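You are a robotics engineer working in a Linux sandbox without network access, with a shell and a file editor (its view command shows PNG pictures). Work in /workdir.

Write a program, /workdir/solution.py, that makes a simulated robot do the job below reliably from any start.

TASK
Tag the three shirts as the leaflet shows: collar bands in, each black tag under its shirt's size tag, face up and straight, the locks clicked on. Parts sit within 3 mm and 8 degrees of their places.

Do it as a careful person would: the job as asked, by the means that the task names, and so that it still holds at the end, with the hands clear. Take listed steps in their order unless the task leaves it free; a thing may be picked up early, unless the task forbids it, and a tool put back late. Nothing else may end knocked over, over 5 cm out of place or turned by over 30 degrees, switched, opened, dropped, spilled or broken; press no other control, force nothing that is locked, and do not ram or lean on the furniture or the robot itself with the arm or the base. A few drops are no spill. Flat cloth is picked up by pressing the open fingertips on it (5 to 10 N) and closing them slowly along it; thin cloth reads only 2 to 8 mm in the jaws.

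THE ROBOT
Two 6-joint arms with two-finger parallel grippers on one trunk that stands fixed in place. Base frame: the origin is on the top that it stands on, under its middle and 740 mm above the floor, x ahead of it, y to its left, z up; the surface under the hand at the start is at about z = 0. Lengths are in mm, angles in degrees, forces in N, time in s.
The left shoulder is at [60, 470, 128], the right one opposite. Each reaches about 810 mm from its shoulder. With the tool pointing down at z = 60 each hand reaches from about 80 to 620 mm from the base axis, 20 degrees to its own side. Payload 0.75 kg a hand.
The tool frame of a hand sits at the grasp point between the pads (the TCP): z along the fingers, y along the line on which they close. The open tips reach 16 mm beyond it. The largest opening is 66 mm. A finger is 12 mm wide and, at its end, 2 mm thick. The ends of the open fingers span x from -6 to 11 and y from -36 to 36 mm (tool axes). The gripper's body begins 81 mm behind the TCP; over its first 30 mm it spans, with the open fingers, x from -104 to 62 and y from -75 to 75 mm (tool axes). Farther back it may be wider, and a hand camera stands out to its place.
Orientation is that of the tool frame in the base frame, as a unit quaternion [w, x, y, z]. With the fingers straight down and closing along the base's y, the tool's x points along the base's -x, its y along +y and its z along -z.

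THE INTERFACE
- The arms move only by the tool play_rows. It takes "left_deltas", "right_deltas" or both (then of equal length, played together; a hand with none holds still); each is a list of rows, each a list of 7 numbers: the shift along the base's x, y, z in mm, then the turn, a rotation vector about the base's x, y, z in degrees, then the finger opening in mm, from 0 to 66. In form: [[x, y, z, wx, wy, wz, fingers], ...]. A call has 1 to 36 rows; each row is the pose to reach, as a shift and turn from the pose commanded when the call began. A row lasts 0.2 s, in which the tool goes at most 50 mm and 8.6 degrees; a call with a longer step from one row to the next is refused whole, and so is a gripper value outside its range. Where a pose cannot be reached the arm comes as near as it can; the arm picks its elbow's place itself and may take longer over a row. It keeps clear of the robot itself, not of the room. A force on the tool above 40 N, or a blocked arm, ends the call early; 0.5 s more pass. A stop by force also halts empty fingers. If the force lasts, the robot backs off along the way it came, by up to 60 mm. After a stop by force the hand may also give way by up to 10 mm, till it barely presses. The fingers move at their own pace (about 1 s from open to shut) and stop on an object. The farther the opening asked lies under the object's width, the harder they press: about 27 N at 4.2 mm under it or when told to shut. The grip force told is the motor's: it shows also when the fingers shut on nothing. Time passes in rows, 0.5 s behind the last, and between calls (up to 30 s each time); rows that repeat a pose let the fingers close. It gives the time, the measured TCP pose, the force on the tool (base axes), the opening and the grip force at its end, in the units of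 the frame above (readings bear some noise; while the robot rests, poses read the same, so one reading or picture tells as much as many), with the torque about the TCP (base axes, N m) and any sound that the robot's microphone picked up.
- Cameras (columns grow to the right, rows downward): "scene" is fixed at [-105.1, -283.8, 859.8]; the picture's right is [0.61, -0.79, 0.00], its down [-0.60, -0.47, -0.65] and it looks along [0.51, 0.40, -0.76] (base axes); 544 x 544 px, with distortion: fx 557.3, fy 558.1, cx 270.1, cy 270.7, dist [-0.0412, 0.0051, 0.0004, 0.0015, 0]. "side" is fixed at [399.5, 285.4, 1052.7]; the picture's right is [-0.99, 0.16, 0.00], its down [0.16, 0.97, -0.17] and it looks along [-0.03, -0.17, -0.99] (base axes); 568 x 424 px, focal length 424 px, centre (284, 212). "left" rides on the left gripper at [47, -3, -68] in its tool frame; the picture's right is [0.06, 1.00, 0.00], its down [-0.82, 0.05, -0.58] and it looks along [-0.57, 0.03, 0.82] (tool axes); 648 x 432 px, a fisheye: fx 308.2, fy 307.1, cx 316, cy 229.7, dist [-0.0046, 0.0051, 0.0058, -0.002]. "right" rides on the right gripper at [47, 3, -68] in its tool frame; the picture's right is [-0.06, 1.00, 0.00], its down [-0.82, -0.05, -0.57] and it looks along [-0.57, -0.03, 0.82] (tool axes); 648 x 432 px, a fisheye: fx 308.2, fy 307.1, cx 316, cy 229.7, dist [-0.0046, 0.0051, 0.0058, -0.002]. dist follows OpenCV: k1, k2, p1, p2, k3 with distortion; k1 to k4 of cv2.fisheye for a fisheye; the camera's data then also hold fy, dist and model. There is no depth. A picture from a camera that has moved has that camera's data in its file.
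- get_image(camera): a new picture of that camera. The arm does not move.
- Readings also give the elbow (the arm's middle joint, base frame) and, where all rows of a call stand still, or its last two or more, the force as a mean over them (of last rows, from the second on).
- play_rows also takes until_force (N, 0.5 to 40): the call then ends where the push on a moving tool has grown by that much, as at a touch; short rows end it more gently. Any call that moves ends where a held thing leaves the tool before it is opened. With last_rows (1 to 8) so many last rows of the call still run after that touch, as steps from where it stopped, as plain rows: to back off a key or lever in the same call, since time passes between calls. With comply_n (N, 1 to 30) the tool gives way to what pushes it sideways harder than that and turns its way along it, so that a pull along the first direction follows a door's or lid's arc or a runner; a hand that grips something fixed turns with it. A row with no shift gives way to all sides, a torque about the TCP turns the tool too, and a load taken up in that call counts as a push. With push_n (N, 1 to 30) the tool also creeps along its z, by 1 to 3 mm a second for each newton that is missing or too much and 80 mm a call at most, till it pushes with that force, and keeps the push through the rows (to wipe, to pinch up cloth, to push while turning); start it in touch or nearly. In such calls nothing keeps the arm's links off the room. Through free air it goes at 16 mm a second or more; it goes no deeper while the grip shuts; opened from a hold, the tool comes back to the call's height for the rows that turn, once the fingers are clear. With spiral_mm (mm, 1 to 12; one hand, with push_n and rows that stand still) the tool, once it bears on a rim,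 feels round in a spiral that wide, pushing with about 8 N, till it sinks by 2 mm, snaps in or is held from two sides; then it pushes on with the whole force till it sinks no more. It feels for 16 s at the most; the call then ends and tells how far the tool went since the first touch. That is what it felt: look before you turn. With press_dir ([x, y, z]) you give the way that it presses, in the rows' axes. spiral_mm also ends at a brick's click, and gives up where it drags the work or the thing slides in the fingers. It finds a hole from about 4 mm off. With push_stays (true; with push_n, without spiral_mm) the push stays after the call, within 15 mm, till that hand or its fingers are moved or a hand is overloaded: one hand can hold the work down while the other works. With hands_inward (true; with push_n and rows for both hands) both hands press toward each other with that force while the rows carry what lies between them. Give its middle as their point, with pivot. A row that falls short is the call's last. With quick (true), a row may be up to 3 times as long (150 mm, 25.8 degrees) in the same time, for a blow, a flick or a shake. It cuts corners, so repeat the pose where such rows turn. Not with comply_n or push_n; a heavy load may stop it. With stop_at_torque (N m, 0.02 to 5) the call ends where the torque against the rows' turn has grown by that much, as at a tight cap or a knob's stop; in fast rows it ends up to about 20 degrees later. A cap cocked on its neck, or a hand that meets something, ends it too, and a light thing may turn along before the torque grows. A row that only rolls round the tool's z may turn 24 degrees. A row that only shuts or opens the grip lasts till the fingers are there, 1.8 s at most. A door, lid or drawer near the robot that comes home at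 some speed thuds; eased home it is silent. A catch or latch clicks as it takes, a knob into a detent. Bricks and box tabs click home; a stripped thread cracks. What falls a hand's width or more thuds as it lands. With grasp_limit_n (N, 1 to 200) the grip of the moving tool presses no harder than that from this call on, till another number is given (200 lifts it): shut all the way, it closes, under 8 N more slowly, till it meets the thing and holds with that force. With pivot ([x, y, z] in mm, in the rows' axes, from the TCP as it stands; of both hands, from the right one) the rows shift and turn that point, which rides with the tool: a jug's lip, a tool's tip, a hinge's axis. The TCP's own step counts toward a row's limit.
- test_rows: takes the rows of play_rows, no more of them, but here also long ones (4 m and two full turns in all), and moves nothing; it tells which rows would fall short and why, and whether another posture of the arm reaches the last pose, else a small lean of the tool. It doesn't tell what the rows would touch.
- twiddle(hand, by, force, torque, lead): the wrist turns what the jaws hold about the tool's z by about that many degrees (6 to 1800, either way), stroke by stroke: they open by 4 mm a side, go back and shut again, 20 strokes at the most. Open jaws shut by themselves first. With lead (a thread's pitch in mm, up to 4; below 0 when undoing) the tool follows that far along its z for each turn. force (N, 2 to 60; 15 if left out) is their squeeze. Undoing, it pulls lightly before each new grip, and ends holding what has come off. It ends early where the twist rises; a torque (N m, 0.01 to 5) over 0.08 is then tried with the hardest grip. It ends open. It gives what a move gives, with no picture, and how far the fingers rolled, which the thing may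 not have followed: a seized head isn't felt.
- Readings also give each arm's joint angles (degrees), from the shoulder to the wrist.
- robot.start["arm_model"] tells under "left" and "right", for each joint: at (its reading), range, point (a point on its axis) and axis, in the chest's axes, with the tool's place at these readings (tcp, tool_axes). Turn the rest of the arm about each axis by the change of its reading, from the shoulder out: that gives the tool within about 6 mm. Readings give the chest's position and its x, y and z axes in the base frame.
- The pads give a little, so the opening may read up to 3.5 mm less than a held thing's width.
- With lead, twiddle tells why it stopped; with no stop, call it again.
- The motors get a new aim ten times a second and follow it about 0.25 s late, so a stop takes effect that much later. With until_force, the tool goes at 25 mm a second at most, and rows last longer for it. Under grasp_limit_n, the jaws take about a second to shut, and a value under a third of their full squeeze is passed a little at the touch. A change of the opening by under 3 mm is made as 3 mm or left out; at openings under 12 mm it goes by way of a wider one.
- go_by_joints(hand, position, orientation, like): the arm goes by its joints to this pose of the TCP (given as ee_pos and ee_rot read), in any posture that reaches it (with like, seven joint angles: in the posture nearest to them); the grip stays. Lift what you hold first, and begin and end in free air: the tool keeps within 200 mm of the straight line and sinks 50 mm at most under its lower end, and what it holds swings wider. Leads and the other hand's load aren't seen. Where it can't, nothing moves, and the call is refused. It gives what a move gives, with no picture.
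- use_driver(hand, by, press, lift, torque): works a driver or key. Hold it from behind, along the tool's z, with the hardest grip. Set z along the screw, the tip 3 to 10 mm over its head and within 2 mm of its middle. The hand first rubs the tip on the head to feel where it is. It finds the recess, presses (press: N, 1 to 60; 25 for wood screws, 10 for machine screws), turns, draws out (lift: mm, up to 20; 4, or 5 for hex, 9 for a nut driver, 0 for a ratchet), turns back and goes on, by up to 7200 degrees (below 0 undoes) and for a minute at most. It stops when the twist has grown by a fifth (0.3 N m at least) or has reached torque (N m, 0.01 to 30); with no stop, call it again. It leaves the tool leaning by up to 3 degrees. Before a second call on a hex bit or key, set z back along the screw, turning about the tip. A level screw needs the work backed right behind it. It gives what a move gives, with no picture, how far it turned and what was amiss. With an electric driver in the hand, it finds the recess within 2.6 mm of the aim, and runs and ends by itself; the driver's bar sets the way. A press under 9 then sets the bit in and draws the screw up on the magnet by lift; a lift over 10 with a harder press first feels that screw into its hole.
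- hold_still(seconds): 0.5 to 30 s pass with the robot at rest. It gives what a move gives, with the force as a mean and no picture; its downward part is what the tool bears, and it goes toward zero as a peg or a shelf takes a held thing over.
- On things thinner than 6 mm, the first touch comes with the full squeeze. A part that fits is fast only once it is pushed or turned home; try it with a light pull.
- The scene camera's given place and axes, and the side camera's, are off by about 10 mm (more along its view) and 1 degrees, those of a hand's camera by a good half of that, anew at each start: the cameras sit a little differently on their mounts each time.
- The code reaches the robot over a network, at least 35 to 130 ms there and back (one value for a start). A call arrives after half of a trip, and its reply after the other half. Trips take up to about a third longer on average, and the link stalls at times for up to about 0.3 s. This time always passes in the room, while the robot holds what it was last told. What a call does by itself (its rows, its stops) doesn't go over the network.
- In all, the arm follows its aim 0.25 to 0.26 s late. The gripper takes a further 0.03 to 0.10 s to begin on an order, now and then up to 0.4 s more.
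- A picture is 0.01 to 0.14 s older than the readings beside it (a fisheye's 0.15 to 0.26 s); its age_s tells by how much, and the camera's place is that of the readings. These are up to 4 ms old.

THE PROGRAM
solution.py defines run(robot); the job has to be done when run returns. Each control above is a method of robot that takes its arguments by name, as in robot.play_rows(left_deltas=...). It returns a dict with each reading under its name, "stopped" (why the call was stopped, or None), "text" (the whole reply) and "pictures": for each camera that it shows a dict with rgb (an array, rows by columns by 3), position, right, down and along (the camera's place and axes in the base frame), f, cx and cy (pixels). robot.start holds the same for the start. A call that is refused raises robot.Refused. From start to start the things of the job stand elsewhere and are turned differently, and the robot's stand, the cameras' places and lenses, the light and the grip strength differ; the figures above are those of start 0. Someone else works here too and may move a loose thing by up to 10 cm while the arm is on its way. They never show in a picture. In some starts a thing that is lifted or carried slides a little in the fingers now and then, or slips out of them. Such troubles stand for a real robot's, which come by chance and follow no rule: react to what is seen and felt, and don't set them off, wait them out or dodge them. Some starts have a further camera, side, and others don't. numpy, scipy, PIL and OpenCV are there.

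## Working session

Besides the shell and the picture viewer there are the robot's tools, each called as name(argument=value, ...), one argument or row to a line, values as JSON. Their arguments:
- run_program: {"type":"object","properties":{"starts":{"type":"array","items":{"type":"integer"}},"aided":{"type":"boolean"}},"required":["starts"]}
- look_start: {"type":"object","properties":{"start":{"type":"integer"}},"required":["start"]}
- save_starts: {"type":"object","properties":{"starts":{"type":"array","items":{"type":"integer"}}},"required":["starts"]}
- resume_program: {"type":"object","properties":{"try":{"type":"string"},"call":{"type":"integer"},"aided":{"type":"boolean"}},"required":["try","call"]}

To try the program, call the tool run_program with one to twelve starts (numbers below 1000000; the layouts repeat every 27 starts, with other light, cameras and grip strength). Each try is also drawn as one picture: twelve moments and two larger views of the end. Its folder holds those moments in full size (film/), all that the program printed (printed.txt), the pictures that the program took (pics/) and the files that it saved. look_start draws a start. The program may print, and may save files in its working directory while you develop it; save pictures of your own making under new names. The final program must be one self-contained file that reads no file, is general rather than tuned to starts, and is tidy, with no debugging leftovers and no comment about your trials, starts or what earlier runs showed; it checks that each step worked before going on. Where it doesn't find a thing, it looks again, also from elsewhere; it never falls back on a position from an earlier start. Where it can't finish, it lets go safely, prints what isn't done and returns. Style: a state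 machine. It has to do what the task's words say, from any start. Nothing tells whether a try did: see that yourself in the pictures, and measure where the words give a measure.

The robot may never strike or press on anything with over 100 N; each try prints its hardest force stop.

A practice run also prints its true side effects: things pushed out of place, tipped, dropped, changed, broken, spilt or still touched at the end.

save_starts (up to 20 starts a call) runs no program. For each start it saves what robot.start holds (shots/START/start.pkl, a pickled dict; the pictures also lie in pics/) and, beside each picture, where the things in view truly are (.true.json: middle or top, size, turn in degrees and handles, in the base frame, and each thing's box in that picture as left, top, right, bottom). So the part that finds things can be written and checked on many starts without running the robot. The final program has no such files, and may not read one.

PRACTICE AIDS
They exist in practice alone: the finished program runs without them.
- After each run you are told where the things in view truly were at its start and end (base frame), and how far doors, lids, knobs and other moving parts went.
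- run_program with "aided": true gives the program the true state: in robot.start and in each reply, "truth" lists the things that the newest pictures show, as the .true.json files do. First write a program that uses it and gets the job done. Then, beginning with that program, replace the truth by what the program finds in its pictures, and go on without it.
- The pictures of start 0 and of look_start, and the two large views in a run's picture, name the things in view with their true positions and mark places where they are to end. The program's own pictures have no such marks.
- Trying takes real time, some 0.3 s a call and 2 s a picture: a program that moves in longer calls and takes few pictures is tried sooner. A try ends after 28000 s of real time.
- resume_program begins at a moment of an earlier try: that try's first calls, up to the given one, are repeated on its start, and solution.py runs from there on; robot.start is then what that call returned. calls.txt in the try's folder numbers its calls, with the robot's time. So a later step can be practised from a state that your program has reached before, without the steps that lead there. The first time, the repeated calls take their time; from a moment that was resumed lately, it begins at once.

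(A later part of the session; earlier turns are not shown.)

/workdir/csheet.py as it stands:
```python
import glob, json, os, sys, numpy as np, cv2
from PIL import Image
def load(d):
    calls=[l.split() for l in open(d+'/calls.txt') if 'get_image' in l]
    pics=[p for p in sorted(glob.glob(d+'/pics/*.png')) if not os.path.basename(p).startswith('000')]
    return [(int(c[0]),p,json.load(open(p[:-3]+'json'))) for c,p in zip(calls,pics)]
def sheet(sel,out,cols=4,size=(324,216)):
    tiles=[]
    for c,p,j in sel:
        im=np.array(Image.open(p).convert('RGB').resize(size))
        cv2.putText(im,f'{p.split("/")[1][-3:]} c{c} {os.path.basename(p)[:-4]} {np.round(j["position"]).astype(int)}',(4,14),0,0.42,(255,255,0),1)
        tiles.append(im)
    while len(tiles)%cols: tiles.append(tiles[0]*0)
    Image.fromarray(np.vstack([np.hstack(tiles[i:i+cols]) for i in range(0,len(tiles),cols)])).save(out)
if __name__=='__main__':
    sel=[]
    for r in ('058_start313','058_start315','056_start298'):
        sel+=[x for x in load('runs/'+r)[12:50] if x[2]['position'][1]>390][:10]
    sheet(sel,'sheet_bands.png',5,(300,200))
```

run_program(
  starts=[456],
)

```text
start 456: the program ran to its end; ended at 922 s after 444 calls; force stops 0; side effects: none; picture: runs/067_start456/film.png
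truly, at the start (base frame, mm): shirt board middle [295.0, 23.0, 20.0], turned -92.0 degrees; collar band middle [213.0, 451.0, 10.0], turned -61.0 degrees; black hang tag middle [505.0, 341.0, 14.0], turned -92.0 degrees; size six tag middle [499.0, 95.0, 14.0], turned -92.0 degrees; collar band middle [311.0, 503.0, 10.0], turned -91.0 degrees; black hang tag middle [500.0, 177.0, 14.0], turned -92.0 degrees; size four tag middle [497.0, -69.0, 14.0], turned -92.0 degrees; collar band middle [406.0, 461.0, 10.0], turned -96.0 degrees; black hang tag middle [495.0, 13.0, 14.0], turned -92.0 degrees; size eight tag middle [502.0, 259.0, 14.0], turned -92.0 degrees; tag lock middle [511.0, -149.0, 12.0], turned 88.0 degrees; tag lock middle [474.0, -190.0, 12.0], turned 88.0 degrees; tag lock middle [509.0, -233.0, 12.0], turned 88.0 degrees; tag rack middle [499.0, 61.0, 7.0], turned -92.0 degrees; tagging leaflet middle [676.0, 87.0, 133.0], turned -92.0 degrees; thumb nut middle [310.0, -425.0, 7.0], turned 90.0 degrees
truly, at the end (base frame, mm): shirt board middle [295.0, 23.0, 20.0], turned -92.0 degrees; collar band middle [372.0, -192.0, 32.0], turned -93.0 degrees; black hang tag middle [301.0, 237.0, 25.0], turned -92.0 degrees; size six tag middle [306.0, 236.0, 25.0], turned -92.0 degrees; collar band middle [385.0, 233.0, 32.0], turned -92.0 degrees; black hang tag middle [294.0, 23.0, 25.0], turned -92.0 degrees; size four tag middle [302.0, 23.0, 25.0], turned -92.0 degrees; collar band middle [378.0, 21.0, 32.0], turned -92.0 degrees; black hang tag middle [288.0, -189.0, 25.0], turned -92.0 degrees; size eight tag middle [291.0, -190.0, 25.0], turned -92.0 degrees; tag lock middle [338.0, 235.0, 35.0], turned 86.0 degrees; tag lock middle [332.0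, 22.0, 35.0], turned 97.0 degrees; tag lock middle [325.0, -191.0, 35.0], turned 88.0 degrees; thumb nut middle [310.0, -425.0, 7.0], turned 90.0 degrees; thumb nut middle [250.0, -425.0, 7.0], turned 90.0 degrees; eyelet middle [370.0, -425.0, 8.0], turned 90.0 degrees
Setback: the collar band is not where it was
Setback: the collar band is not where it was
Shirt 6 is tagged.
Shirt 4 is tagged.
Shirt 8 is tagged.
```

```bash
cd /workdir && python3 - <<'EOF'
from csheet import *
sel=[x for x in load('runs/067_start456')[12:55] if x[2]['position'][1]>380][:15]
sheet(sel,'s456b.png',5,(270,180))
EOF
```

```text
(no output)
```

View /workdir/s456b.png

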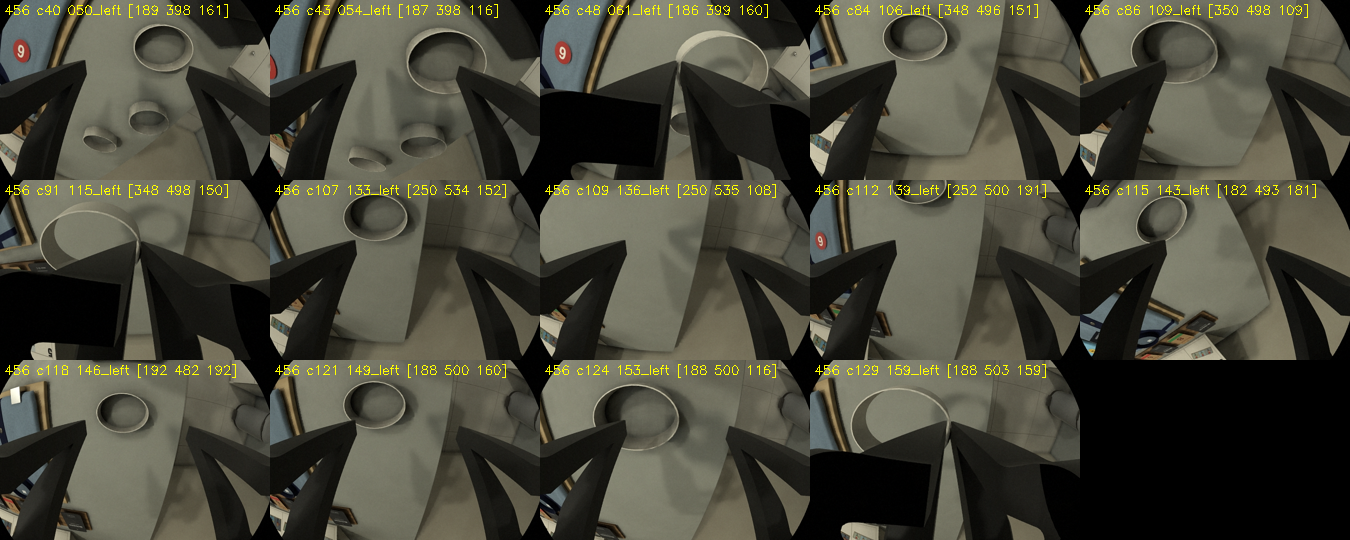

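run_program(
  starts=[442,406,448,497,519,513,7001,23460,81237,150013,620588,904417],
)

```text
start 442: the program ran to its end; ended at 902 s after 425 calls; force stops 0; side effects: none; picture: runs/068_start442/film.png
truly, at the start (base frame, mm): shirt board middle [259.0, 51.0, 20.0], turned -86.0 degrees; collar band middle [205.0, 444.0, 10.0], turned -105.0 degrees; black hang tag middle [473.0, 354.0, 14.0], turned -89.0 degrees; size six tag middle [480.0, 109.0, 14.0], turned -89.0 degrees; collar band middle [325.0, 471.0, 10.0], turned -98.0 degrees; black hang tag middle [476.0, 191.0, 14.0], turned -89.0 degrees; size four tag middle [486.0, -55.0, 14.0], turned -89.0 degrees; collar band middle [465.0, 467.0, 10.0], turned -81.0 degrees; black hang tag middle [480.0, 27.0, 14.0], turned -89.0 degrees; size eight tag middle [475.0, 273.0, 14.0], turned -89.0 degrees; tag lock middle [505.0, -135.0, 12.0], turned 91.0 degrees; tag lock middle [469.0, -178.0, 12.0], turned 91.0 degrees; tag lock middle [506.0, -219.0, 12.0], turned 91.0 degrees; tag rack middle [482.0, 75.0, 7.0], turned -89.0 degrees; tagging leaflet middle [682.0, 136.0, 133.0], turned -88.0 degrees; eyelet middle [370.0, -425.0, 8.0], turned 90.0 degrees
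truly, at the end (base frame, mm): shirt board middle [258.0, 51.0, 20.0], turned -86.0 degrees; collar band middle [356.0, -155.0, 32.0], turned -86.0 degrees; black hang tag middle [243.0, 264.0, 25.0], turned -86.0 degrees; size six tag middle [250.0, 263.0, 25.0], turned -86.0 degrees; collar band middle [327.0, 269.0, 32.0], turned -87.0 degrees; black hang tag middle [258.0, 53.0, 25.0], turned -86.0 degrees; size four tag middle [267.0, 53.0, 25.0], turned -86.0 degrees; collar band middle [342.0, 56.0, 32.0], turned -86.0 degrees; black hang tag middle [272.0, -161.0, 25.0], turned -86.0 degrees; size eight tag middle [276.0, -160.0, 25.0], turned -86.0 degrees; tag lock middle [281.0, 266.0, 35.0], turned 91.0 degrees; tag lock middle [295.0, 54.0, 35.0], turned 98.0 degrees; tag lock middle [310.0, -159.0, 35.0], turned 103.0 degrees; thumb nut middle [310.0, -425.0, 7.0], turned 90.0 degrees; thumb nut middle [250.0, -425.0, 7.0], turned 90.0 degrees; eyelet middle [370.0, -425.0, 8.0], turned 90.0 degrees
Shirt 6 is tagged.
Shirt 4 is tagged.
Shirt 8 is tagged.

start 406: the program ran to its end; ended at 922 s after 442 calls; force stops 0; side effects: none; picture: runs/068_start406/film.png
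truly, at the start (base frame, mm): shirt board middle [310.0, 56.0, 20.0], turned -90.0 degrees; collar band middle [231.0, 477.0, 10.0], turned -110.0 degrees; black hang tag middle [499.0, 350.0, 14.0], turned -90.0 degrees; size six tag middle [501.0, 104.0, 14.0], turned -90.0 degrees; collar band middle [331.0, 462.0, 10.0], turned -88.0 degrees; black hang tag middle [499.0, 186.0, 14.0], turned -90.0 degrees; size four tag middle [503.0, -60.0, 14.0], turned -90.0 degrees; collar band middle [415.0, 487.0, 10.0], turned -85.0 degrees; black hang tag middle [499.0, 22.0, 14.0], turned -90.0 degrees; size eight tag middle [499.0, 268.0, 14.0], turned -90.0 degrees; tag lock middle [520.0, -140.0, 12.0], turned 90.0 degrees; tag lock middle [484.0, -182.0, 12.0], turned 90.0 degrees; tag lock middle [520.0, -224.0, 12.0], turned 90.0 degrees; tag rack middle [502.0, 70.0, 7.0], turned -90.0 degrees; tagging leaflet middle [666.0, 51.0, 133.0], turned -92.0 degrees; thumb nut middle [310.0, -425.0, 7.0], turned 90.0 degrees
truly, at the end (base frame, mm): shirt board middle [310.0, 56.0, 20.0], turned -90.0 degrees; collar band middle [393.0, 55.0, 32.0], turned -91.0 degrees; black hang tag middle [310.0, 269.0, 25.0], turned -91.0 degrees; size six tag middle [317.0, 268.0, 25.0], turned -90.0 degrees; collar band middle [392.0, -157.0, 32.0], turned -91.0 degrees; black hang tag middle [310.0, 55.0, 25.0], turned -90.0 degrees; size four tag middle [319.0, 56.0, 25.0], turned -90.0 degrees; collar band middle [395.0, 267.0, 32.0], turned -90.0 degrees; black hang tag middle [307.0, -156.0, 25.0], turned -90.0 degrees; size eight tag middle [311.0, -157.0, 25.0], turned -90.0 degrees; tag lock middle [348.0, 268.0, 35.0], turned 83.0 degrees; tag lock middle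 [347.0, 55.0, 35.0], turned 109.0 degrees; tag lock middle [345.0, -158.0, 35.0], turned 95.0 degrees; thumb nut middle [310.0, -425.0, 7.0], turned 90.0 degrees; thumb nut middle [250.0, -425.0, 7.0], turned 90.0 degrees; eyelet middle [370.0, -425.0, 8.0], turned 90.0 degrees
Shirt 6 is tagged.
Shirt 4 is tagged.
Shirt 8 is tagged.

start 448: the program ran to its end; ended at 985 s after 456 calls; force stops 0; side effects: none; picture: runs/068_start448/film.png
truly, at the start (base frame, mm): shirt board middle [285.0, 71.0, 20.0], turned -86.0 degrees; collar band middle [223.0, 466.0, 10.0], turned -89.0 degrees; black hang tag middle [496.0, 363.0, 14.0], turned -90.0 degrees; size six tag middle [497.0, 117.0, 14.0], turned -90.0 degrees; collar band middle [309.0, 490.0, 10.0], turned -107.0 degrees; black hang tag middle [495.0, 199.0, 14.0], turned -90.0 degrees; size four tag middle [498.0, -47.0, 14.0], turned -90.0 degrees; collar band middle [515.0, 473.0, 10.0], turned -77.0 degrees; black hang tag middle [495.0, 35.0, 14.0], turned -90.0 degrees; size eight tag middle [496.0, 281.0, 14.0], turned -90.0 degrees; tag lock middle [515.0, -127.0, 12.0], turned 90.0 degrees; tag lock middle [479.0, -169.0, 12.0], turned 90.0 degrees; tag lock middle [515.0, -211.0, 12.0], turned 90.0 degrees; tag rack middle [498.0, 83.0, 7.0], turned -90.0 degrees; tagging leaflet middle [663.0, 91.0, 133.0], turned -90.0 degrees; eyelet middle [370.0, -425.0, 8.0], turned 90.0 degrees
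truly, at the end (base frame, mm): shirt board middle [285.0, 71.0, 20.0], turned -86.0 degrees; collar band middle [367.0, 77.0, 32.0], turned -86.0 degrees; black hang tag middle [269.0, 283.0, 25.0], turned -86.0 degrees; size six tag middle [276.0, 283.0, 25.0], turned -86.0 degrees; collar band middle [353.0, 289.0, 32.0], turned -86.0 degrees; black hang tag middle [285.0, 71.0, 25.0], turned -86.0 degrees; size four tag middle [293.0, 72.0, 25.0], turned -86.0 degrees; collar band middle [383.0, -135.0, 32.0], turned -86.0 degrees; black hang tag middle [299.0, -142.0, 25.0], turned -86.0 degrees; size eight tag middle [303.0, -142.0, 25.0], turned -86.0 degrees; tag lock middle [307.0, 286.0, 35.0], turned 91.0 degrees; tag lock middle [322.0, 73.0, 35.0], turned 115.0 degrees; tag lock middle [337.0, -139.0, 35.0], turned 97.0 degrees; thumb nut middle [310.0, -425.0, 7.0], turned 90.0 degrees; thumb nut middle [250.0, -425.0, 7.0], turned 90.0 degrees; eyelet middle [370.0, -425.0, 8.0], turned 90.0 degrees
Shirt 6 is tagged.
Shirt 4 is tagged.
Shirt 8 is tagged.

start 497: the program ran to its end; ended at 964 s after 458 calls; force stops 0; side effects: none; picture: runs/068_start497/film.png
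truly, at the start (base frame, mm): shirt board middle [290.0, 74.0, 20.0], turned -91.0 degrees; collar band middle [197.0, 473.0, 10.0], turned -109.0 degrees; black hang tag middle [486.0, 286.0, 14.0], turned -88.0 degrees; size six tag middle [495.0, 40.0, 14.0], turned -88.0 degrees; collar band middle [327.0, 496.0, 10.0], turned -94.0 degrees; black hang tag middle [490.0, 122.0, 14.0], turned -88.0 degrees; size four tag middle [501.0, -124.0, 14.0], turned -88.0 degrees; collar band middle [451.0, 467.0, 10.0], turned -83.0 degrees; black hang tag middle [495.0, -42.0, 14.0], turned -88.0 degrees; size eight tag middle [488.0, 204.0, 14.0], turned -88.0 degrees; tag lock middle [520.0, -203.0, 12.0], turned 92.0 degrees; tag lock middle [485.0, -246.0, 12.0], turned 92.0 degrees; tag lock middle [523.0, -287.0, 12.0], turned 92.0 degrees; tag rack middle [497.0, 6.0, 7.0], turned -88.0 degrees; thumb nut middle [310.0, -425.0, 7.0], turned 90.0 degrees; eyelet middle [370.0, -425.0, 8.0], turned 90.0 degrees
truly, at the end (base frame, mm): shirt board middle [290.0, 74.0, 20.0], turned -91.0 degrees; collar band middle [369.0, -141.0, 32.0], turned -92.0 degrees; black hang tag middle [294.0, 287.0, 25.0], turned -91.0 degrees; size six tag middle [299.0, 287.0, 25.0], turned -91.0 degrees; collar band middle [377.0, 285.0, 32.0], turned -91.0 degrees; black hang tag middle [290.0, 74.0, 25.0], turned -91.0 degrees; size four tag middle [297.0, 75.0, 25.0], turned -91.0 degrees; collar band middle [372.0, 73.0, 32.0], turned -91.0 degrees; black hang tag middle [286.0, -140.0, 25.0], turned -91.0 degrees; size eight tag middle [289.0, -139.0, 25.0], turned -91.0 degrees; tag lock middle [331.0, 286.0, 35.0], turned 88.0 degrees; tag lock middle [327.0, 73.0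, 35.0], turned 144.0 degrees; tag lock middle [323.0, -140.0, 35.0], turned 112.0 degrees; thumb nut middle [310.0, -425.0, 7.0], turned 90.0 degrees; eyelet middle [370.0, -425.0, 8.0], turned 90.0 degrees; thumb nut middle [250.0, -425.0, 7.0], turned 90.0 degrees
Setback: the left arm was stopped: stopped in row 6 (left hand): the held thing left the tool; the commanded pose is now the measured one
Setback: the lock is not where it was
Shirt 6 is tagged.
Shirt 4 is tagged.
Shirt 8 is tagged.

start 519: the program ran to its end; ended at 953 s after 461 calls; force stops 0; side effects: none; picture: runs/068_start519/film.png
truly, at the start (base frame, mm): shirt board middle [287.0, 75.0, 20.0], turned -87.0 degrees; collar band middle [214.0, 479.0, 10.0], turned -73.0 degrees; black hang tag middle [499.0, 350.0, 14.0], turned -90.0 degrees; size six tag middle [501.0, 104.0, 14.0], turned -90.0 degrees; collar band middle [317.0, 478.0, 10.0], turned -115.0 degrees; black hang tag middle [499.0, 186.0, 14.0], turned -90.0 degrees; size four tag middle [503.0, -60.0, 14.0], turned -90.0 degrees; collar band middle [417.0, 487.0, 10.0], turned -103.0 degrees; black hang tag middle [499.0, 22.0, 14.0], turned -90.0 degrees; size eight tag middle [499.0, 268.0, 14.0], turned -90.0 degrees; tag lock middle [520.0, -140.0, 12.0], turned 90.0 degrees; tag lock middle [484.0, -182.0, 12.0], turned 90.0 degrees; tag lock middle [520.0, -224.0, 12.0], turned 90.0 degrees; tag rack middle [502.0, 70.0, 7.0], turned -90.0 degrees; thumb nut middle [310.0, -425.0, 7.0], turned 90.0 degrees; eyelet middle [370.0, -425.0, 8.0], turned 90.0 degrees
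truly, at the end (base frame, mm): shirt board middle [286.0, 75.0, 20.0], turned -87.0 degrees; collar band middle [357.0, 292.0, 32.0], turned -86.0 degrees; black hang tag middle [275.0, 288.0, 25.0], turned -86.0 degrees; size six tag middle [279.0, 287.0, 25.0], turned -88.0 degrees; collar band middle [370.0, 79.0, 32.0], turned -89.0 degrees; black hang tag middle [286.0, 74.0, 25.0], turned -87.0 degrees; size four tag middle [295.0, 77.0, 25.0], turned -87.0 degrees; collar band middle [382.0, -133.0, 32.0], turned -87.0 degrees; black hang tag middle [298.0, -139.0, 25.0], turned -87.0 degrees; size eight tag middle [302.0, -138.0, 25.0], turned -87.0 degrees; tag lock middle [311.0, 290.0, 35.0], turned 91.0 degrees; tag lock middle [323.0, 77.0, 35.0], turned 157.0 degrees; tag lock middle [336.0, -136.0, 35.0], turned 116.0 degrees; thumb nut middle [310.0, -425.0, 7.0], turned 90.0 degrees; thumb nut middle [250.0, -425.0, 7.0], turned 90.0 degrees; eyelet middle [370.0, -425.0, 8.0], turned 90.0 degrees
Shirt 6 is tagged.
Shirt 4 is tagged.
Shirt 8 is tagged.

start 513: the program ran to its end; ended at 889 s after 429 calls; force stops 0; side effects: none; picture: runs/068_start513/film.png
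truly, at the start (base frame, mm): shirt board middle [294.0, 43.0, 20.0], turned -92.0 degrees; collar band middle [209.0, 466.0, 10.0], turned -82.0 degrees; black hang tag middle [505.0, 344.0, 14.0], turned -91.0 degrees; size six tag middle [502.0, 98.0, 14.0], turned -91.0 degrees; collar band middle [288.0, 494.0, 10.0], turned -82.0 degrees; black hang tag middle [502.0, 180.0, 14.0], turned -91.0 degrees; size four tag middle [501.0, -66.0, 14.0], turned -91.0 degrees; collar band middle [481.0, 470.0, 10.0], turned -94.0 degrees; black hang tag middle [498.0, 16.0, 14.0], turned -91.0 degrees; size eight tag middle [503.0, 262.0, 14.0], turned -91.0 degrees; tag lock middle [516.0, -146.0, 12.0], turned 89.0 degrees; tag lock middle [479.0, -188.0, 12.0], turned 89.0 degrees; tag lock middle [514.0, -230.0, 12.0], turned 89.0 degrees; tag rack middle [502.0, 64.0, 7.0], turned -91.0 degrees; thumb nut middle [250.0, -425.0, 7.0], turned 90.0 degrees; thumb nut middle [310.0, -425.0, 7.0], turned 90.0 degrees
truly, at the end (base frame, mm): shirt board middle [294.0, 43.0, 20.0], turned -92.0 degrees; collar band middle [368.0, -174.0, 32.0], turned -92.0 degrees; black hang tag middle [302.0, 256.0, 25.0], turned -93.0 degrees; size six tag middle [309.0, 255.0, 25.0], turned -92.0 degrees; collar band middle [386.0, 251.0, 32.0], turned -93.0 degrees; black hang tag middle [293.0, 44.0, 25.0], turned -93.0 degrees; size four tag middle [301.0, 43.0, 25.0], turned -92.0 degrees; collar band middle [377.0, 40.0, 32.0], turned -93.0 degrees; black hang tag middle [284.0, -169.0, 25.0], turned -93.0 degrees; size eight tag middle [288.0, -171.0, 25.0], turned -92.0 degrees; tag lock middle [340.0, 254.0, 35.0], turned 81.0 degrees; tag lock middle [331.0, 41.0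, 35.0], turned 87.0 degrees; tag lock middle [322.0, -172.0, 35.0], turned 84.0 degrees; thumb nut middle [310.0, -425.0, 7.0], turned 90.0 degrees; thumb nut middle [250.0, -425.0, 7.0], turned 90.0 degrees; eyelet middle [370.0, -425.0, 8.0], turned 90.0 degrees
Shirt 6 is tagged.
Shirt 4 is tagged.
Shirt 8 is tagged.

start 7001: the program ran to its end; ended at 909 s after 440 calls; force stops 0; side effects: none; picture: runs/068_start7001/film.png
truly, at the start (base frame, mm): shirt board middle [290.0, 27.0, 20.0], turned -93.0 degrees; collar band middle [193.0, 462.0, 10.0], turned -105.0 degrees; black hang tag middle [518.0, 396.0, 14.0], turned -92.0 degrees; size six tag middle [512.0, 150.0, 14.0], turned -92.0 degrees; collar band middle [315.0, 427.0, 10.0], turned -114.0 degrees; black hang tag middle [513.0, 232.0, 14.0], turned -92.0 degrees; size four tag middle [509.0, -14.0, 14.0], turned -92.0 degrees; collar band middle [401.0, 480.0, 10.0], turned -84.0 degrees; black hang tag middle [508.0, 68.0, 14.0], turned -92.0 degrees; size eight tag middle [515.0, 314.0, 14.0], turned -92.0 degrees; tag lock middle [523.0, -94.0, 12.0], turned 88.0 degrees; tag lock middle [486.0, -135.0, 12.0], turned 88.0 degrees; tag lock middle [521.0, -178.0, 12.0], turned 88.0 degrees; tag rack middle [512.0, 116.0, 7.0], turned -92.0 degrees; thumb nut middle [310.0, -425.0, 7.0], turned 90.0 degrees; eyelet middle [370.0, -425.0, 8.0], turned 90.0 degrees
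truly, at the end (base frame, mm): shirt board middle [290.0, 27.0, 20.0], turned -93.0 degrees; collar band middle [373.0, 21.0, 32.0], turned -95.0 degrees; black hang tag middle [301.0, 241.0, 25.0], turned -94.0 degrees; size six tag middle [308.0, 240.0, 25.0], turned -94.0 degrees; collar band middle [360.0, -190.0, 32.0], turned -94.0 degrees; black hang tag middle [290.0, 28.0, 25.0], turned -93.0 degrees; size four tag middle [297.0, 26.0, 25.0], turned -94.0 degrees; collar band middle [385.0, 234.0, 32.0], turned -93.0 degrees; black hang tag middle [276.0, -185.0, 25.0], turned -94.0 degrees; size eight tag middle [280.0, -186.0, 25.0], turned -94.0 degrees; tag lock middle [339.0, 238.0, 35.0], turned 85.0 degrees; tag lock middle [327.0, 25.0, 35.0], turned 75.0 degrees; tag lock middle [314.0, -188.0, 35.0], turned 91.0 degrees; thumb nut middle [310.0, -425.0, 7.0], turned 90.0 degrees; thumb nut middle [250.0, -425.0, 7.0], turned 90.0 degrees; eyelet middle [370.0, -425.0, 8.0], turned 90.0 degrees
Shirt 6 is tagged.
Shirt 4 is tagged.
Shirt 8 is tagged.

start 23460: the program ran to its end; ended at 894 s after 432 calls; force stops 0; side effects: none; picture: runs/068_start23460/film.png
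truly, at the start (base frame, mm): shirt board middle [295.0, 23.0, 20.0], turned -92.0 degrees; collar band middle [213.0, 451.0, 10.0], turned -61.0 degrees; black hang tag middle [505.0, 341.0, 14.0], turned -92.0 degrees; size six tag middle [499.0, 95.0, 14.0], turned -92.0 degrees; collar band middle [311.0, 503.0, 10.0], turned -91.0 degrees; black hang tag middle [500.0, 177.0, 14.0], turned -92.0 degrees; size four tag middle [497.0, -69.0, 14.0], turned -92.0 degrees; collar band middle [406.0, 461.0, 10.0], turned -96.0 degrees; black hang tag middle [495.0, 13.0, 14.0], turned -92.0 degrees; size eight tag middle [502.0, 259.0, 14.0], turned -92.0 degrees; tag lock middle [511.0, -149.0, 12.0], turned 88.0 degrees; tag lock middle [474.0, -190.0, 12.0], turned 88.0 degrees; tag lock middle [509.0, -233.0, 12.0], turned 88.0 degrees; tag rack middle [499.0, 61.0, 7.0], turned -92.0 degrees; thumb nut middle [310.0, -425.0, 7.0], turned 90.0 degrees; eyelet middle [370.0, -425.0, 8.0], turned 90.0 degrees
truly, at the end (base frame, mm): shirt board middle [295.0, 23.0, 20.0], turned -92.0 degrees; collar band middle [371.0, -193.0, 32.0], turned -92.0 degrees; black hang tag middle [300.0, 237.0, 25.0], turned -92.0 degrees; size six tag middle [308.0, 236.0, 25.0], turned -92.0 degrees; collar band middle [385.0, 233.0, 32.0], turned -92.0 degrees; black hang tag middle [294.0, 23.0, 25.0], turned -92.0 degrees; size four tag middle [303.0, 23.0, 25.0], turned -92.0 degrees; collar band middle [377.0, 21.0, 32.0], turned -92.0 degrees; black hang tag middle [287.0, -188.0, 25.0], turned -92.0 degrees; size eight tag middle [291.0, -190.0, 25.0], turned -92.0 degrees; tag lock middle [338.0, 235.0, 35.0], turned 63.0 degrees; tag lock middle [332.0, 22.0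, 35.0], turned 92.0 degrees; tag lock middle [325.0, -191.0, 35.0], turned 94.0 degrees; thumb nut middle [310.0, -425.0, 7.0], turned 90.0 degrees; thumb nut middle [250.0, -425.0, 7.0], turned 90.0 degrees; eyelet middle [370.0, -425.0, 8.0], turned 90.0 degrees
Shirt 6 is tagged.
Shirt 4 is tagged.
Shirt 8 is tagged.

start 81237: the program ran to its end; ended at 871 s after 429 calls; force stops 0; side effects: none; picture: runs/068_start81237/film.png
truly, at the start (base frame, mm): shirt board middle [267.0, 41.0, 20.0], turned -83.0 degrees; collar band middle [229.0, 470.0, 10.0], turned -77.0 degrees; black hang tag middle [499.0, 350.0, 14.0], turned -90.0 degrees; size six tag middle [501.0, 104.0, 14.0], turned -90.0 degrees; collar band middle [309.0, 450.0, 10.0], turned -86.0 degrees; black hang tag middle [499.0, 186.0, 14.0], turned -90.0 degrees; size four tag middle [503.0, -60.0, 14.0], turned -90.0 degrees; collar band middle [479.0, 474.0, 10.0], turned -88.0 degrees; black hang tag middle [499.0, 22.0, 14.0], turned -90.0 degrees; size eight tag middle [499.0, 268.0, 14.0], turned -90.0 degrees; tag lock middle [520.0, -140.0, 12.0], turned 90.0 degrees; tag lock middle [484.0, -182.0, 12.0], turned 90.0 degrees; tag lock middle [520.0, -224.0, 12.0], turned 90.0 degrees; tag rack middle [502.0, 70.0, 7.0], turned -90.0 degrees; thumb nut middle [310.0, -425.0, 7.0], turned 90.0 degrees; eyelet middle [370.0, -425.0, 8.0], turned 90.0 degrees
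truly, at the end (base frame, mm): shirt board middle [267.0, 41.0, 20.0], turned -83.0 degrees; collar band middle [324.0, 263.0, 32.0], turned -83.0 degrees; black hang tag middle [242.0, 253.0, 25.0], turned -83.0 degrees; size six tag middle [246.0, 254.0, 25.0], turned -83.0 degrees; collar band middle [374.0, -161.0, 32.0], turned -84.0 degrees; black hang tag middle [265.0, 43.0, 25.0], turned -83.0 degrees; size four tag middle [274.0, 41.0, 25.0], turned -84.0 degrees; collar band middle [350.0, 50.0, 32.0], turned -84.0 degrees; black hang tag middle [291.0, -170.0, 25.0], turned -83.0 degrees; size eight tag middle [296.0, -170.0, 25.0], turned -83.0 degrees; tag lock middle [278.0, 257.0, 35.0], turned 95.0 degrees; tag lock middle [303.0, 46.0, 35.0], turned 97.0 degrees; tag lock middle [329.0, -166.0, 35.0], turned 120.0 degrees; thumb nut middle [310.0, -425.0, 7.0], turned 90.0 degrees; thumb nut middle [250.0, -425.0, 7.0], turned 90.0 degrees; eyelet middle [370.0, -425.0, 8.0], turned 90.0 degrees
Shirt 6 is tagged.
Shirt 4 is tagged.
Shirt 8 is tagged.

start 150013: the program ran to its end; ended at 986 s after 465 calls; force stops 0; side effects: none; picture: runs/068_start150013/film.png
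truly, at the start (base frame, mm): shirt board middle [310.0, 56.0, 20.0], turned -90.0 degrees; collar band middle [231.0, 477.0, 10.0], turned -110.0 degrees; black hang tag middle [499.0, 350.0, 14.0], turned -90.0 degrees; size six tag middle [501.0, 104.0, 14.0], turned -90.0 degrees; collar band middle [332.0, 462.0, 10.0], turned -89.0 degrees; black hang tag middle [499.0, 186.0, 14.0], turned -90.0 degrees; size four tag middle [503.0, -60.0, 14.0], turned -90.0 degrees; collar band middle [415.0, 487.0, 10.0], turned -85.0 degrees; black hang tag middle [499.0, 22.0, 14.0], turned -90.0 degrees; size eight tag middle [499.0, 268.0, 14.0], turned -90.0 degrees; tag lock middle [520.0, -140.0, 12.0], turned 90.0 degrees; tag lock middle [484.0, -182.0, 12.0], turned 90.0 degrees; tag lock middle [520.0, -224.0, 12.0], turned 90.0 degrees; tag rack middle [502.0, 70.0, 7.0], turned -90.0 degrees; tagging leaflet middle [666.0, 50.0, 133.0], turned -92.0 degrees; thumb nut middle [310.0, -425.0, 7.0], turned 90.0 degrees
truly, at the end (base frame, mm): shirt board middle [310.0, 56.0, 20.0], turned -90.0 degrees; collar band middle [393.0, 55.0, 32.0], turned -91.0 degrees; black hang tag middle [312.0, 268.0, 25.0], turned -90.0 degrees; size six tag middle [317.0, 269.0, 25.0], turned -91.0 degrees; collar band middle [391.0, -157.0, 32.0], turned -91.0 degrees; black hang tag middle [310.0, 55.0, 25.0], turned -90.0 degrees; size four tag middle [318.0, 56.0, 25.0], turned -90.0 degrees; collar band middle [395.0, 267.0, 32.0], turned -90.0 degrees; black hang tag middle [307.0, -157.0, 25.0], turned -90.0 degrees; size eight tag middle [311.0, -157.0, 25.0], turned -90.0 degrees; tag lock middle [349.0, 268.0, 35.0], turned 90.0 degrees; tag lock middle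 [347.0, 55.0, 35.0], turned 111.0 degrees; tag lock middle [345.0, -158.0, 35.0], turned 69.0 degrees; thumb nut middle [310.0, -425.0, 7.0], turned 90.0 degrees; thumb nut middle [250.0, -425.0, 7.0], turned 90.0 degrees; eyelet middle [370.0, -425.0, 8.0], turned 90.0 degrees
Setback: the right arm was stopped: stopped in row 10 (right hand): the held thing left the tool; the commanded pose is now the measured one
Setback: the size 4 tag does not yet sit right on shirt 4
Shirt 6 is tagged.
Shirt 4 is tagged.
Shirt 8 is tagged.

start 620588: the program ran to its end; ended at 1068 s after 513 calls; force stops 0; side effects: none; picture: runs/068_start620588/film.png
truly, at the start (base frame, mm): shirt board middle [258.0, 50.0, 20.0], turned -89.0 degrees; collar band middle [216.0, 488.0, 10.0], turned -59.0 degrees; black hang tag middle [494.0, 472.0, 14.0], turned -89.0 degrees; size six tag middle [502.0, 226.0, 14.0], turned -89.0 degrees; collar band middle [325.0, 486.0, 10.0], turned -104.0 degrees; black hang tag middle [498.0, 308.0, 14.0], turned -89.0 degrees; size four tag middle [508.0, 62.0, 14.0], turned -89.0 degrees; collar band middle [404.0, 476.0, 10.0], turned -90.0 degrees; black hang tag middle [502.0, 144.0, 14.0], turned -89.0 degrees; size eight tag middle [496.0, 390.0, 14.0], turned -89.0 degrees; tag lock middle [527.0, -18.0, 12.0], turned 91.0 degrees; tag lock middle [492.0, -60.0, 12.0], turned 91.0 degrees; tag lock middle [529.0, -102.0, 12.0], turned 91.0 degrees; tagging leaflet middle [678.0, 89.0, 133.0], turned -90.0 degrees; tag rack middle [504.0, 192.0, 7.0], turned -89.0 degrees; eyelet middle [370.0, -425.0, 8.0], turned 90.0 degrees
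truly, at the end (base frame, mm): shirt board middle [258.0, 50.0, 20.0], turned -89.0 degrees; collar band middle [335.0, 266.0, 32.0], turned -89.0 degrees; black hang tag middle [252.0, 263.0, 25.0], turned -89.0 degrees; size six tag middle [258.0, 264.0, 25.0], turned -89.0 degrees; collar band middle [342.0, 51.0, 32.0], turned -89.0 degrees; black hang tag middle [257.0, 50.0, 25.0], turned -89.0 degrees; size four tag middle [265.0, 50.0, 25.0], turned -89.0 degrees; collar band middle [346.0, -162.0, 32.0], turned -89.0 degrees; black hang tag middle [263.0, -162.0, 25.0], turned -89.0 degrees; size eight tag middle [267.0, -163.0, 25.0], turned -89.0 degrees; tag lock middle [290.0, 264.0, 35.0], turned 147.0 degrees; tag lock middle [295.0, 51.0, 35.0], turned 112.0 degrees; tag lock middle [300.0, -162.0, 35.0], turned 78.0 degrees; thumb nut middle [310.0, -425.0, 7.0], turned 90.0 degrees; thumb nut middle [250.0, -425.0, 7.0], turned 90.0 degrees; eyelet middle [370.0, -425.0, 8.0], turned 90.0 degrees
Setback: the left arm was stopped: stopped in row 7 (left hand): the held thing left the tool; the commanded pose is now the measured one
Setback: the left arm was stopped: stopped in row 8 (left hand): the held thing left the tool; the commanded pose is now the measured one
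Setback: the left arm was stopped: stopped in row 10 (left hand): the held thing left the tool; the commanded pose is now the measured one
Setback: the size 6 tag lies too flat to be gripped
Setback: the size 6 tag lies too flat to be gripped
Setback: the lock is not where it was
Shirt 6 is tagged.
Shirt 4 is tagged.
Shirt 8 is tagged.

start 904417: the program ran to its end; ended at 902 s after 427 calls; force stops 0; side effects: none; picture: runs/068_start904417/film.png
truly, at the start (base frame, mm): shirt board middle [285.0, 82.0, 20.0], turned -90.0 degrees; collar band middle [227.0, 462.0, 10.0], turned -93.0 degrees; black hang tag middle [491.0, 336.0, 14.0], turned -91.0 degrees; size six tag middle [487.0, 91.0, 14.0], turned -91.0 degrees; collar band middle [314.0, 504.0, 10.0], turned -88.0 degrees; black hang tag middle [487.0, 173.0, 14.0], turned -91.0 degrees; size four tag middle [485.0, -73.0, 14.0], turned -91.0 degrees; collar band middle [394.0, 468.0, 10.0], turned -108.0 degrees; black hang tag middle [483.0, 9.0, 14.0], turned -91.0 degrees; size eight tag middle [489.0, 255.0, 14.0], turned -91.0 degrees; tag lock middle [500.0, -154.0, 12.0], turned 89.0 degrees; tag lock middle [462.0, -195.0, 12.0], turned 89.0 degrees; tag lock middle [497.0, -238.0, 12.0], turned 89.0 degrees; tag rack middle [487.0, 57.0, 7.0], turned -91.0 degrees; thumb nut middle [310.0, -425.0, 7.0], turned 90.0 degrees; eyelet middle [370.0, -425.0, 8.0], turned 90.0 degrees
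truly, at the end (base frame, mm): shirt board middle [285.0, 82.0, 20.0], turned -90.0 degrees; collar band middle [368.0, -132.0, 32.0], turned -90.0 degrees; black hang tag middle [286.0, 295.0, 25.0], turned -91.0 degrees; size six tag middle [292.0, 295.0, 25.0], turned -90.0 degrees; collar band middle [370.0, 295.0, 32.0], turned -91.0 degrees; black hang tag middle [286.0, 82.0, 25.0], turned -90.0 degrees; size four tag middle [294.0, 83.0, 25.0], turned -90.0 degrees; collar band middle [369.0, 80.0, 32.0], turned -90.0 degrees; black hang tag middle [283.0, -131.0, 25.0], turned -91.0 degrees; size eight tag middle [287.0, -132.0, 25.0], turned -91.0 degrees; tag lock middle [323.0, 294.0, 35.0], turned 84.0 degrees; tag lock middle [322.0, 81.0, 35.0], turned 128.0 degrees; tag lock middle [321.0, -132.0, 35.0], turned 87.0 degrees; thumb nut middle [310.0, -425.0, 7.0], turned 90.0 degrees; thumb nut middle [250.0, -425.0, 7.0], turned 90.0 degrees; eyelet middle [370.0, -425.0, 8.0], turned 90.0 degrees
Shirt 6 is tagged.
Shirt 4 is tagged.
Shirt 8 is tagged.
```

```bash
cd /workdir && cmp final_d.py solution.py && echo same && wc solution.py && cat meas.py && cat > t068.txt <<'EOF'
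456 | 295 23 -92 | 372 -192 -93 385 233 -92 378 21 -92 | 301 237 -92 294 23 -92 288 -189 -92 | 306 236 -92 302 23 -92 291 -190 -92 | 338 235 332 22 325 -191
442 | 258 51 -86 | 356 -155 -86 327 269 -87 342 56 -86 | 243 264 -86 258 53 -86 272 -161 -86 | 250 263 -86 267 53 -86 276 -160 -86 | 281 266 295 54 310 -159
406 | 310 56 -90 | 393 55 -91 392 -157 -91 395 267 -90 | 310 269 -91 310 55 -90 307 -156 -90 | 317 268 -90 319 56 -90 311 -157 -90 | 348 268 347 55 345 -158
448 | 285 71 -86 | 367 77 -86 353 289 -86 383 -135 -86 | 269 283 -86 285 71 -86 299 -142 -86 | 276 283 -86 293 72 -86 303 -142 -86 | 307 286 322 73 337 -139
497 | 290 74 -91 | 369 -141 -92 377 285 -91 372 73 -91 | 294 287 -91 290 74 -91 286 -140 -91 | 299 287 -91 297 75 -91 289 -139 -91 | 331 286 327 73 323 -140
519 | 286 75 -87 | 357 292 -86 370 79 -89 382 -133 -87 | 275 288 -86 286 74 -87 298 -139 -87 | 279 287 -88 295 77 -87 302 -138 -87 | 311 290 323 77 336 -136
513 | 294 43 -92 | 368 -174 -92 386 251 -93 377 40 -93 | 302 256 -93 293 44 -93 284 -169 -93 | 309 255 -92 301 43 -92 288 -171 -92 | 340 254 331 41 322 -172
7001 | 290 27 -93 | 373 21 -95 360 -190 -94 385 234 -93 | 301 241 -94 290 28 -93 276 -185 -94 | 308 240 -94 297 26 -94 280 -186 -94 | 339 238 327 25 314 -188
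23460 | 295 23 -92 | 371 -193 -92 385 233 -92 377 21 -92 | 300 237 -92 294 23 -92 287 -188 -92 | 308 236 -92 303 23 -92 291 -190 -92 | 338 235 332 22 325 -191
81237 | 267 41 -83 | 324 263 -83 374 -161 -84 350 50 -84 | 242 253 -83 265 43 -83 291 -170 -83 | 246 254 -83 274 41 -84 296 -170 -83 | 278 257 303 46 329 -166
150013 | 310 56 -90 | 393 55 -91 391 -157 -91 395 267 -90 | 312 268 -90 310 55 -90 307 -157 -90 | 317 269 -91 318 56 -90 311 -157 -90 | 349 268 347 55 345 -158
620588 | 258 50 -89 | 335 266 -89 342 51 -89 346 -162 -89 | 252 263 -89 257 50 -89 263 -162 -89 | 258 264 -89 265 50 -89 267 -163 -89 | 290 264 295 51 300 -162
904417 | 285 82 -90 | 368 -132 -90 370 295 -91 369 80 -90 | 286 295 -91 286 82 -90 283 -131 -91 | 292 295 -90 294 83 -90 287 -132 -91 | 323 294 322 81 321 -132
EOF
python3 meas.py t068.txt; ls runs | tail -14
```

```text
same
 1651  9999 84268 solution.py
import sys, math, numpy as np
# per line: start | board x y yaw | 3 bands | 3 black | six four eight | 3 locks (x y)
for line in open(sys.argv[1]):
    if not line.strip(): continue
    s,b,bands,blacks,sizes,locks=[np.array(p.split(),float) for p in line.split('|')]
    bands,blacks,sizes,locks=bands.reshape(3,3),blacks.reshape(3,3),sizes.reshape(3,3),locks.reshape(3,2)
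    locks=locks[np.argsort(-locks[:,1])]; d=locks[0]-locks[2]
    yaw=np.clip(math.degrees(math.atan2(d[1],d[0]))-180,b[2]-.5,b[2]+.5)   # the board's turn is told to a whole degree only
    a=math.radians(yaw+90); ex,ey=np.array([math.cos(a),math.sin(a)]),np.array([-math.sin(a),math.cos(a)])
    out=[]
    for name,arr,ahead in (('band',bands,[82.7]*3),('black',blacks,[0]*3),('size',sizes,[6,8,4]),('lock',locks,[37]*3)):
        if name!='size': arr=arr[np.argsort(-arr[:,1])]
        e=[np.linalg.norm(p[:2]-(b[:2]+ex*h+ey*y)) for p,h,y in zip(arr,ahead,(212.5,0,-212.5))]
        out.append(f'{name} {max(e):.1f} mm'+(f' {np.abs(arr[:,2]-yaw).max():.1f} deg' if arr.shape[1]>2 else ''))
    print(int(s[0]),' | '.join(out))
456 band 0.9 mm 1.3 deg | black 1.7 mm 0.3 deg | size 1.7 mm 0.3 deg | lock 0.9 mm
442 band 1.6 mm 0.9 deg | black 2.0 mm 0.1 deg | size 1.8 mm 0.1 deg | lock 0.8 mm
406 band 1.2 mm 0.6 deg | black 1.6 mm 0.6 deg | size 1.6 mm 0.4 deg | lock 1.3 mm
448 band 0.6 mm 0.0 deg | black 1.4 mm 0.0 deg | size 1.6 mm 0.0 deg | lock 0.6 mm
497 band 1.0 mm 0.9 deg | black 1.5 mm 0.1 deg | size 1.5 mm 0.1 deg | lock 0.8 mm
519 band 1.7 mm 2.4 deg | black 1.9 mm 0.6 deg | size 1.8 mm 1.4 deg | lock 1.2 mm
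513 band 1.2 mm 0.6 deg | black 1.4 mm 0.6 deg | size 1.8 mm 0.4 deg | lock 1.1 mm
7001 band 1.2 mm 1.6 deg | black 2.4 mm 0.6 deg | size 1.7 mm 0.6 deg | lock 1.1 mm
23460 band 1.1 mm 0.3 deg | black 2.2 mm 0.3 deg | size 1.6 mm 0.3 deg | lock 0.9 mm
81237 band 1.3 mm 0.9 deg | black 2.8 mm 0.1 deg | size 2.0 mm 0.9 deg | lock 0.9 mm
150013 band 0.9 mm 0.5 deg | black 1.3 mm 0.5 deg | size 1.2 mm 0.5 deg | lock 1.2 mm
620588 band 1.8 mm 0.3 deg | black 1.2 mm 0.3 deg | size 1.7 mm 0.3 deg | lock 0.7 mm
904417 band 2.1 mm 0.7 deg | black 1.1 mm 0.7 deg | size 1.8 mm 0.7 deg | lock 1.3 mm
066_start509
067_start456
068_start150013
068_start23460
068_start406
068_start442
068_start448
068_start497
068_start513
068_start519
068_start620588
068_start7001
068_start81237
068_start904417
```

```bash
cd /workdir && ls runs/068_start620588; cat runs/068_start620588/printed.txt; echo ---; cat runs/068_start497/printed.txt; echo ---; cat runs/068_start150013/printed.txt
```

```text
calls.txt
film
film.png
pics
printed.txt
solution.py
Setback: the left arm was stopped: stopped in row 7 (left hand): the held thing left the tool; the commanded pose is now the measured one
Setback: the left arm was stopped: stopped in row 8 (left hand): the held thing left the tool; the commanded pose is now the measured one
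Setback: the left arm was stopped: stopped in row 10 (left hand): the held thing left the tool; the commanded pose is now the measured one
Setback: the size 6 tag lies too flat to be gripped
Setback: the size 6 tag lies too flat to be gripped
Setback: the lock is not where it was
Shirt 6 is tagged.
Shirt 4 is tagged.
Shirt 8 is tagged.
---
Setback: the left arm was stopped: stopped in row 6 (left hand): the held thing left the tool; the commanded pose is now the measured one
Setback: the lock is not where it was
Shirt 6 is tagged.
Shirt 4 is tagged.
Shirt 8 is tagged.
---
Setback: the right arm was stopped: stopped in row 10 (right hand): the held thing left the tool; the commanded pose is now the measured one
Setback: the size 4 tag does not yet sit right on shirt 4
Shirt 6 is tagged.
Shirt 4 is tagged.
Shirt 8 is tagged.
```

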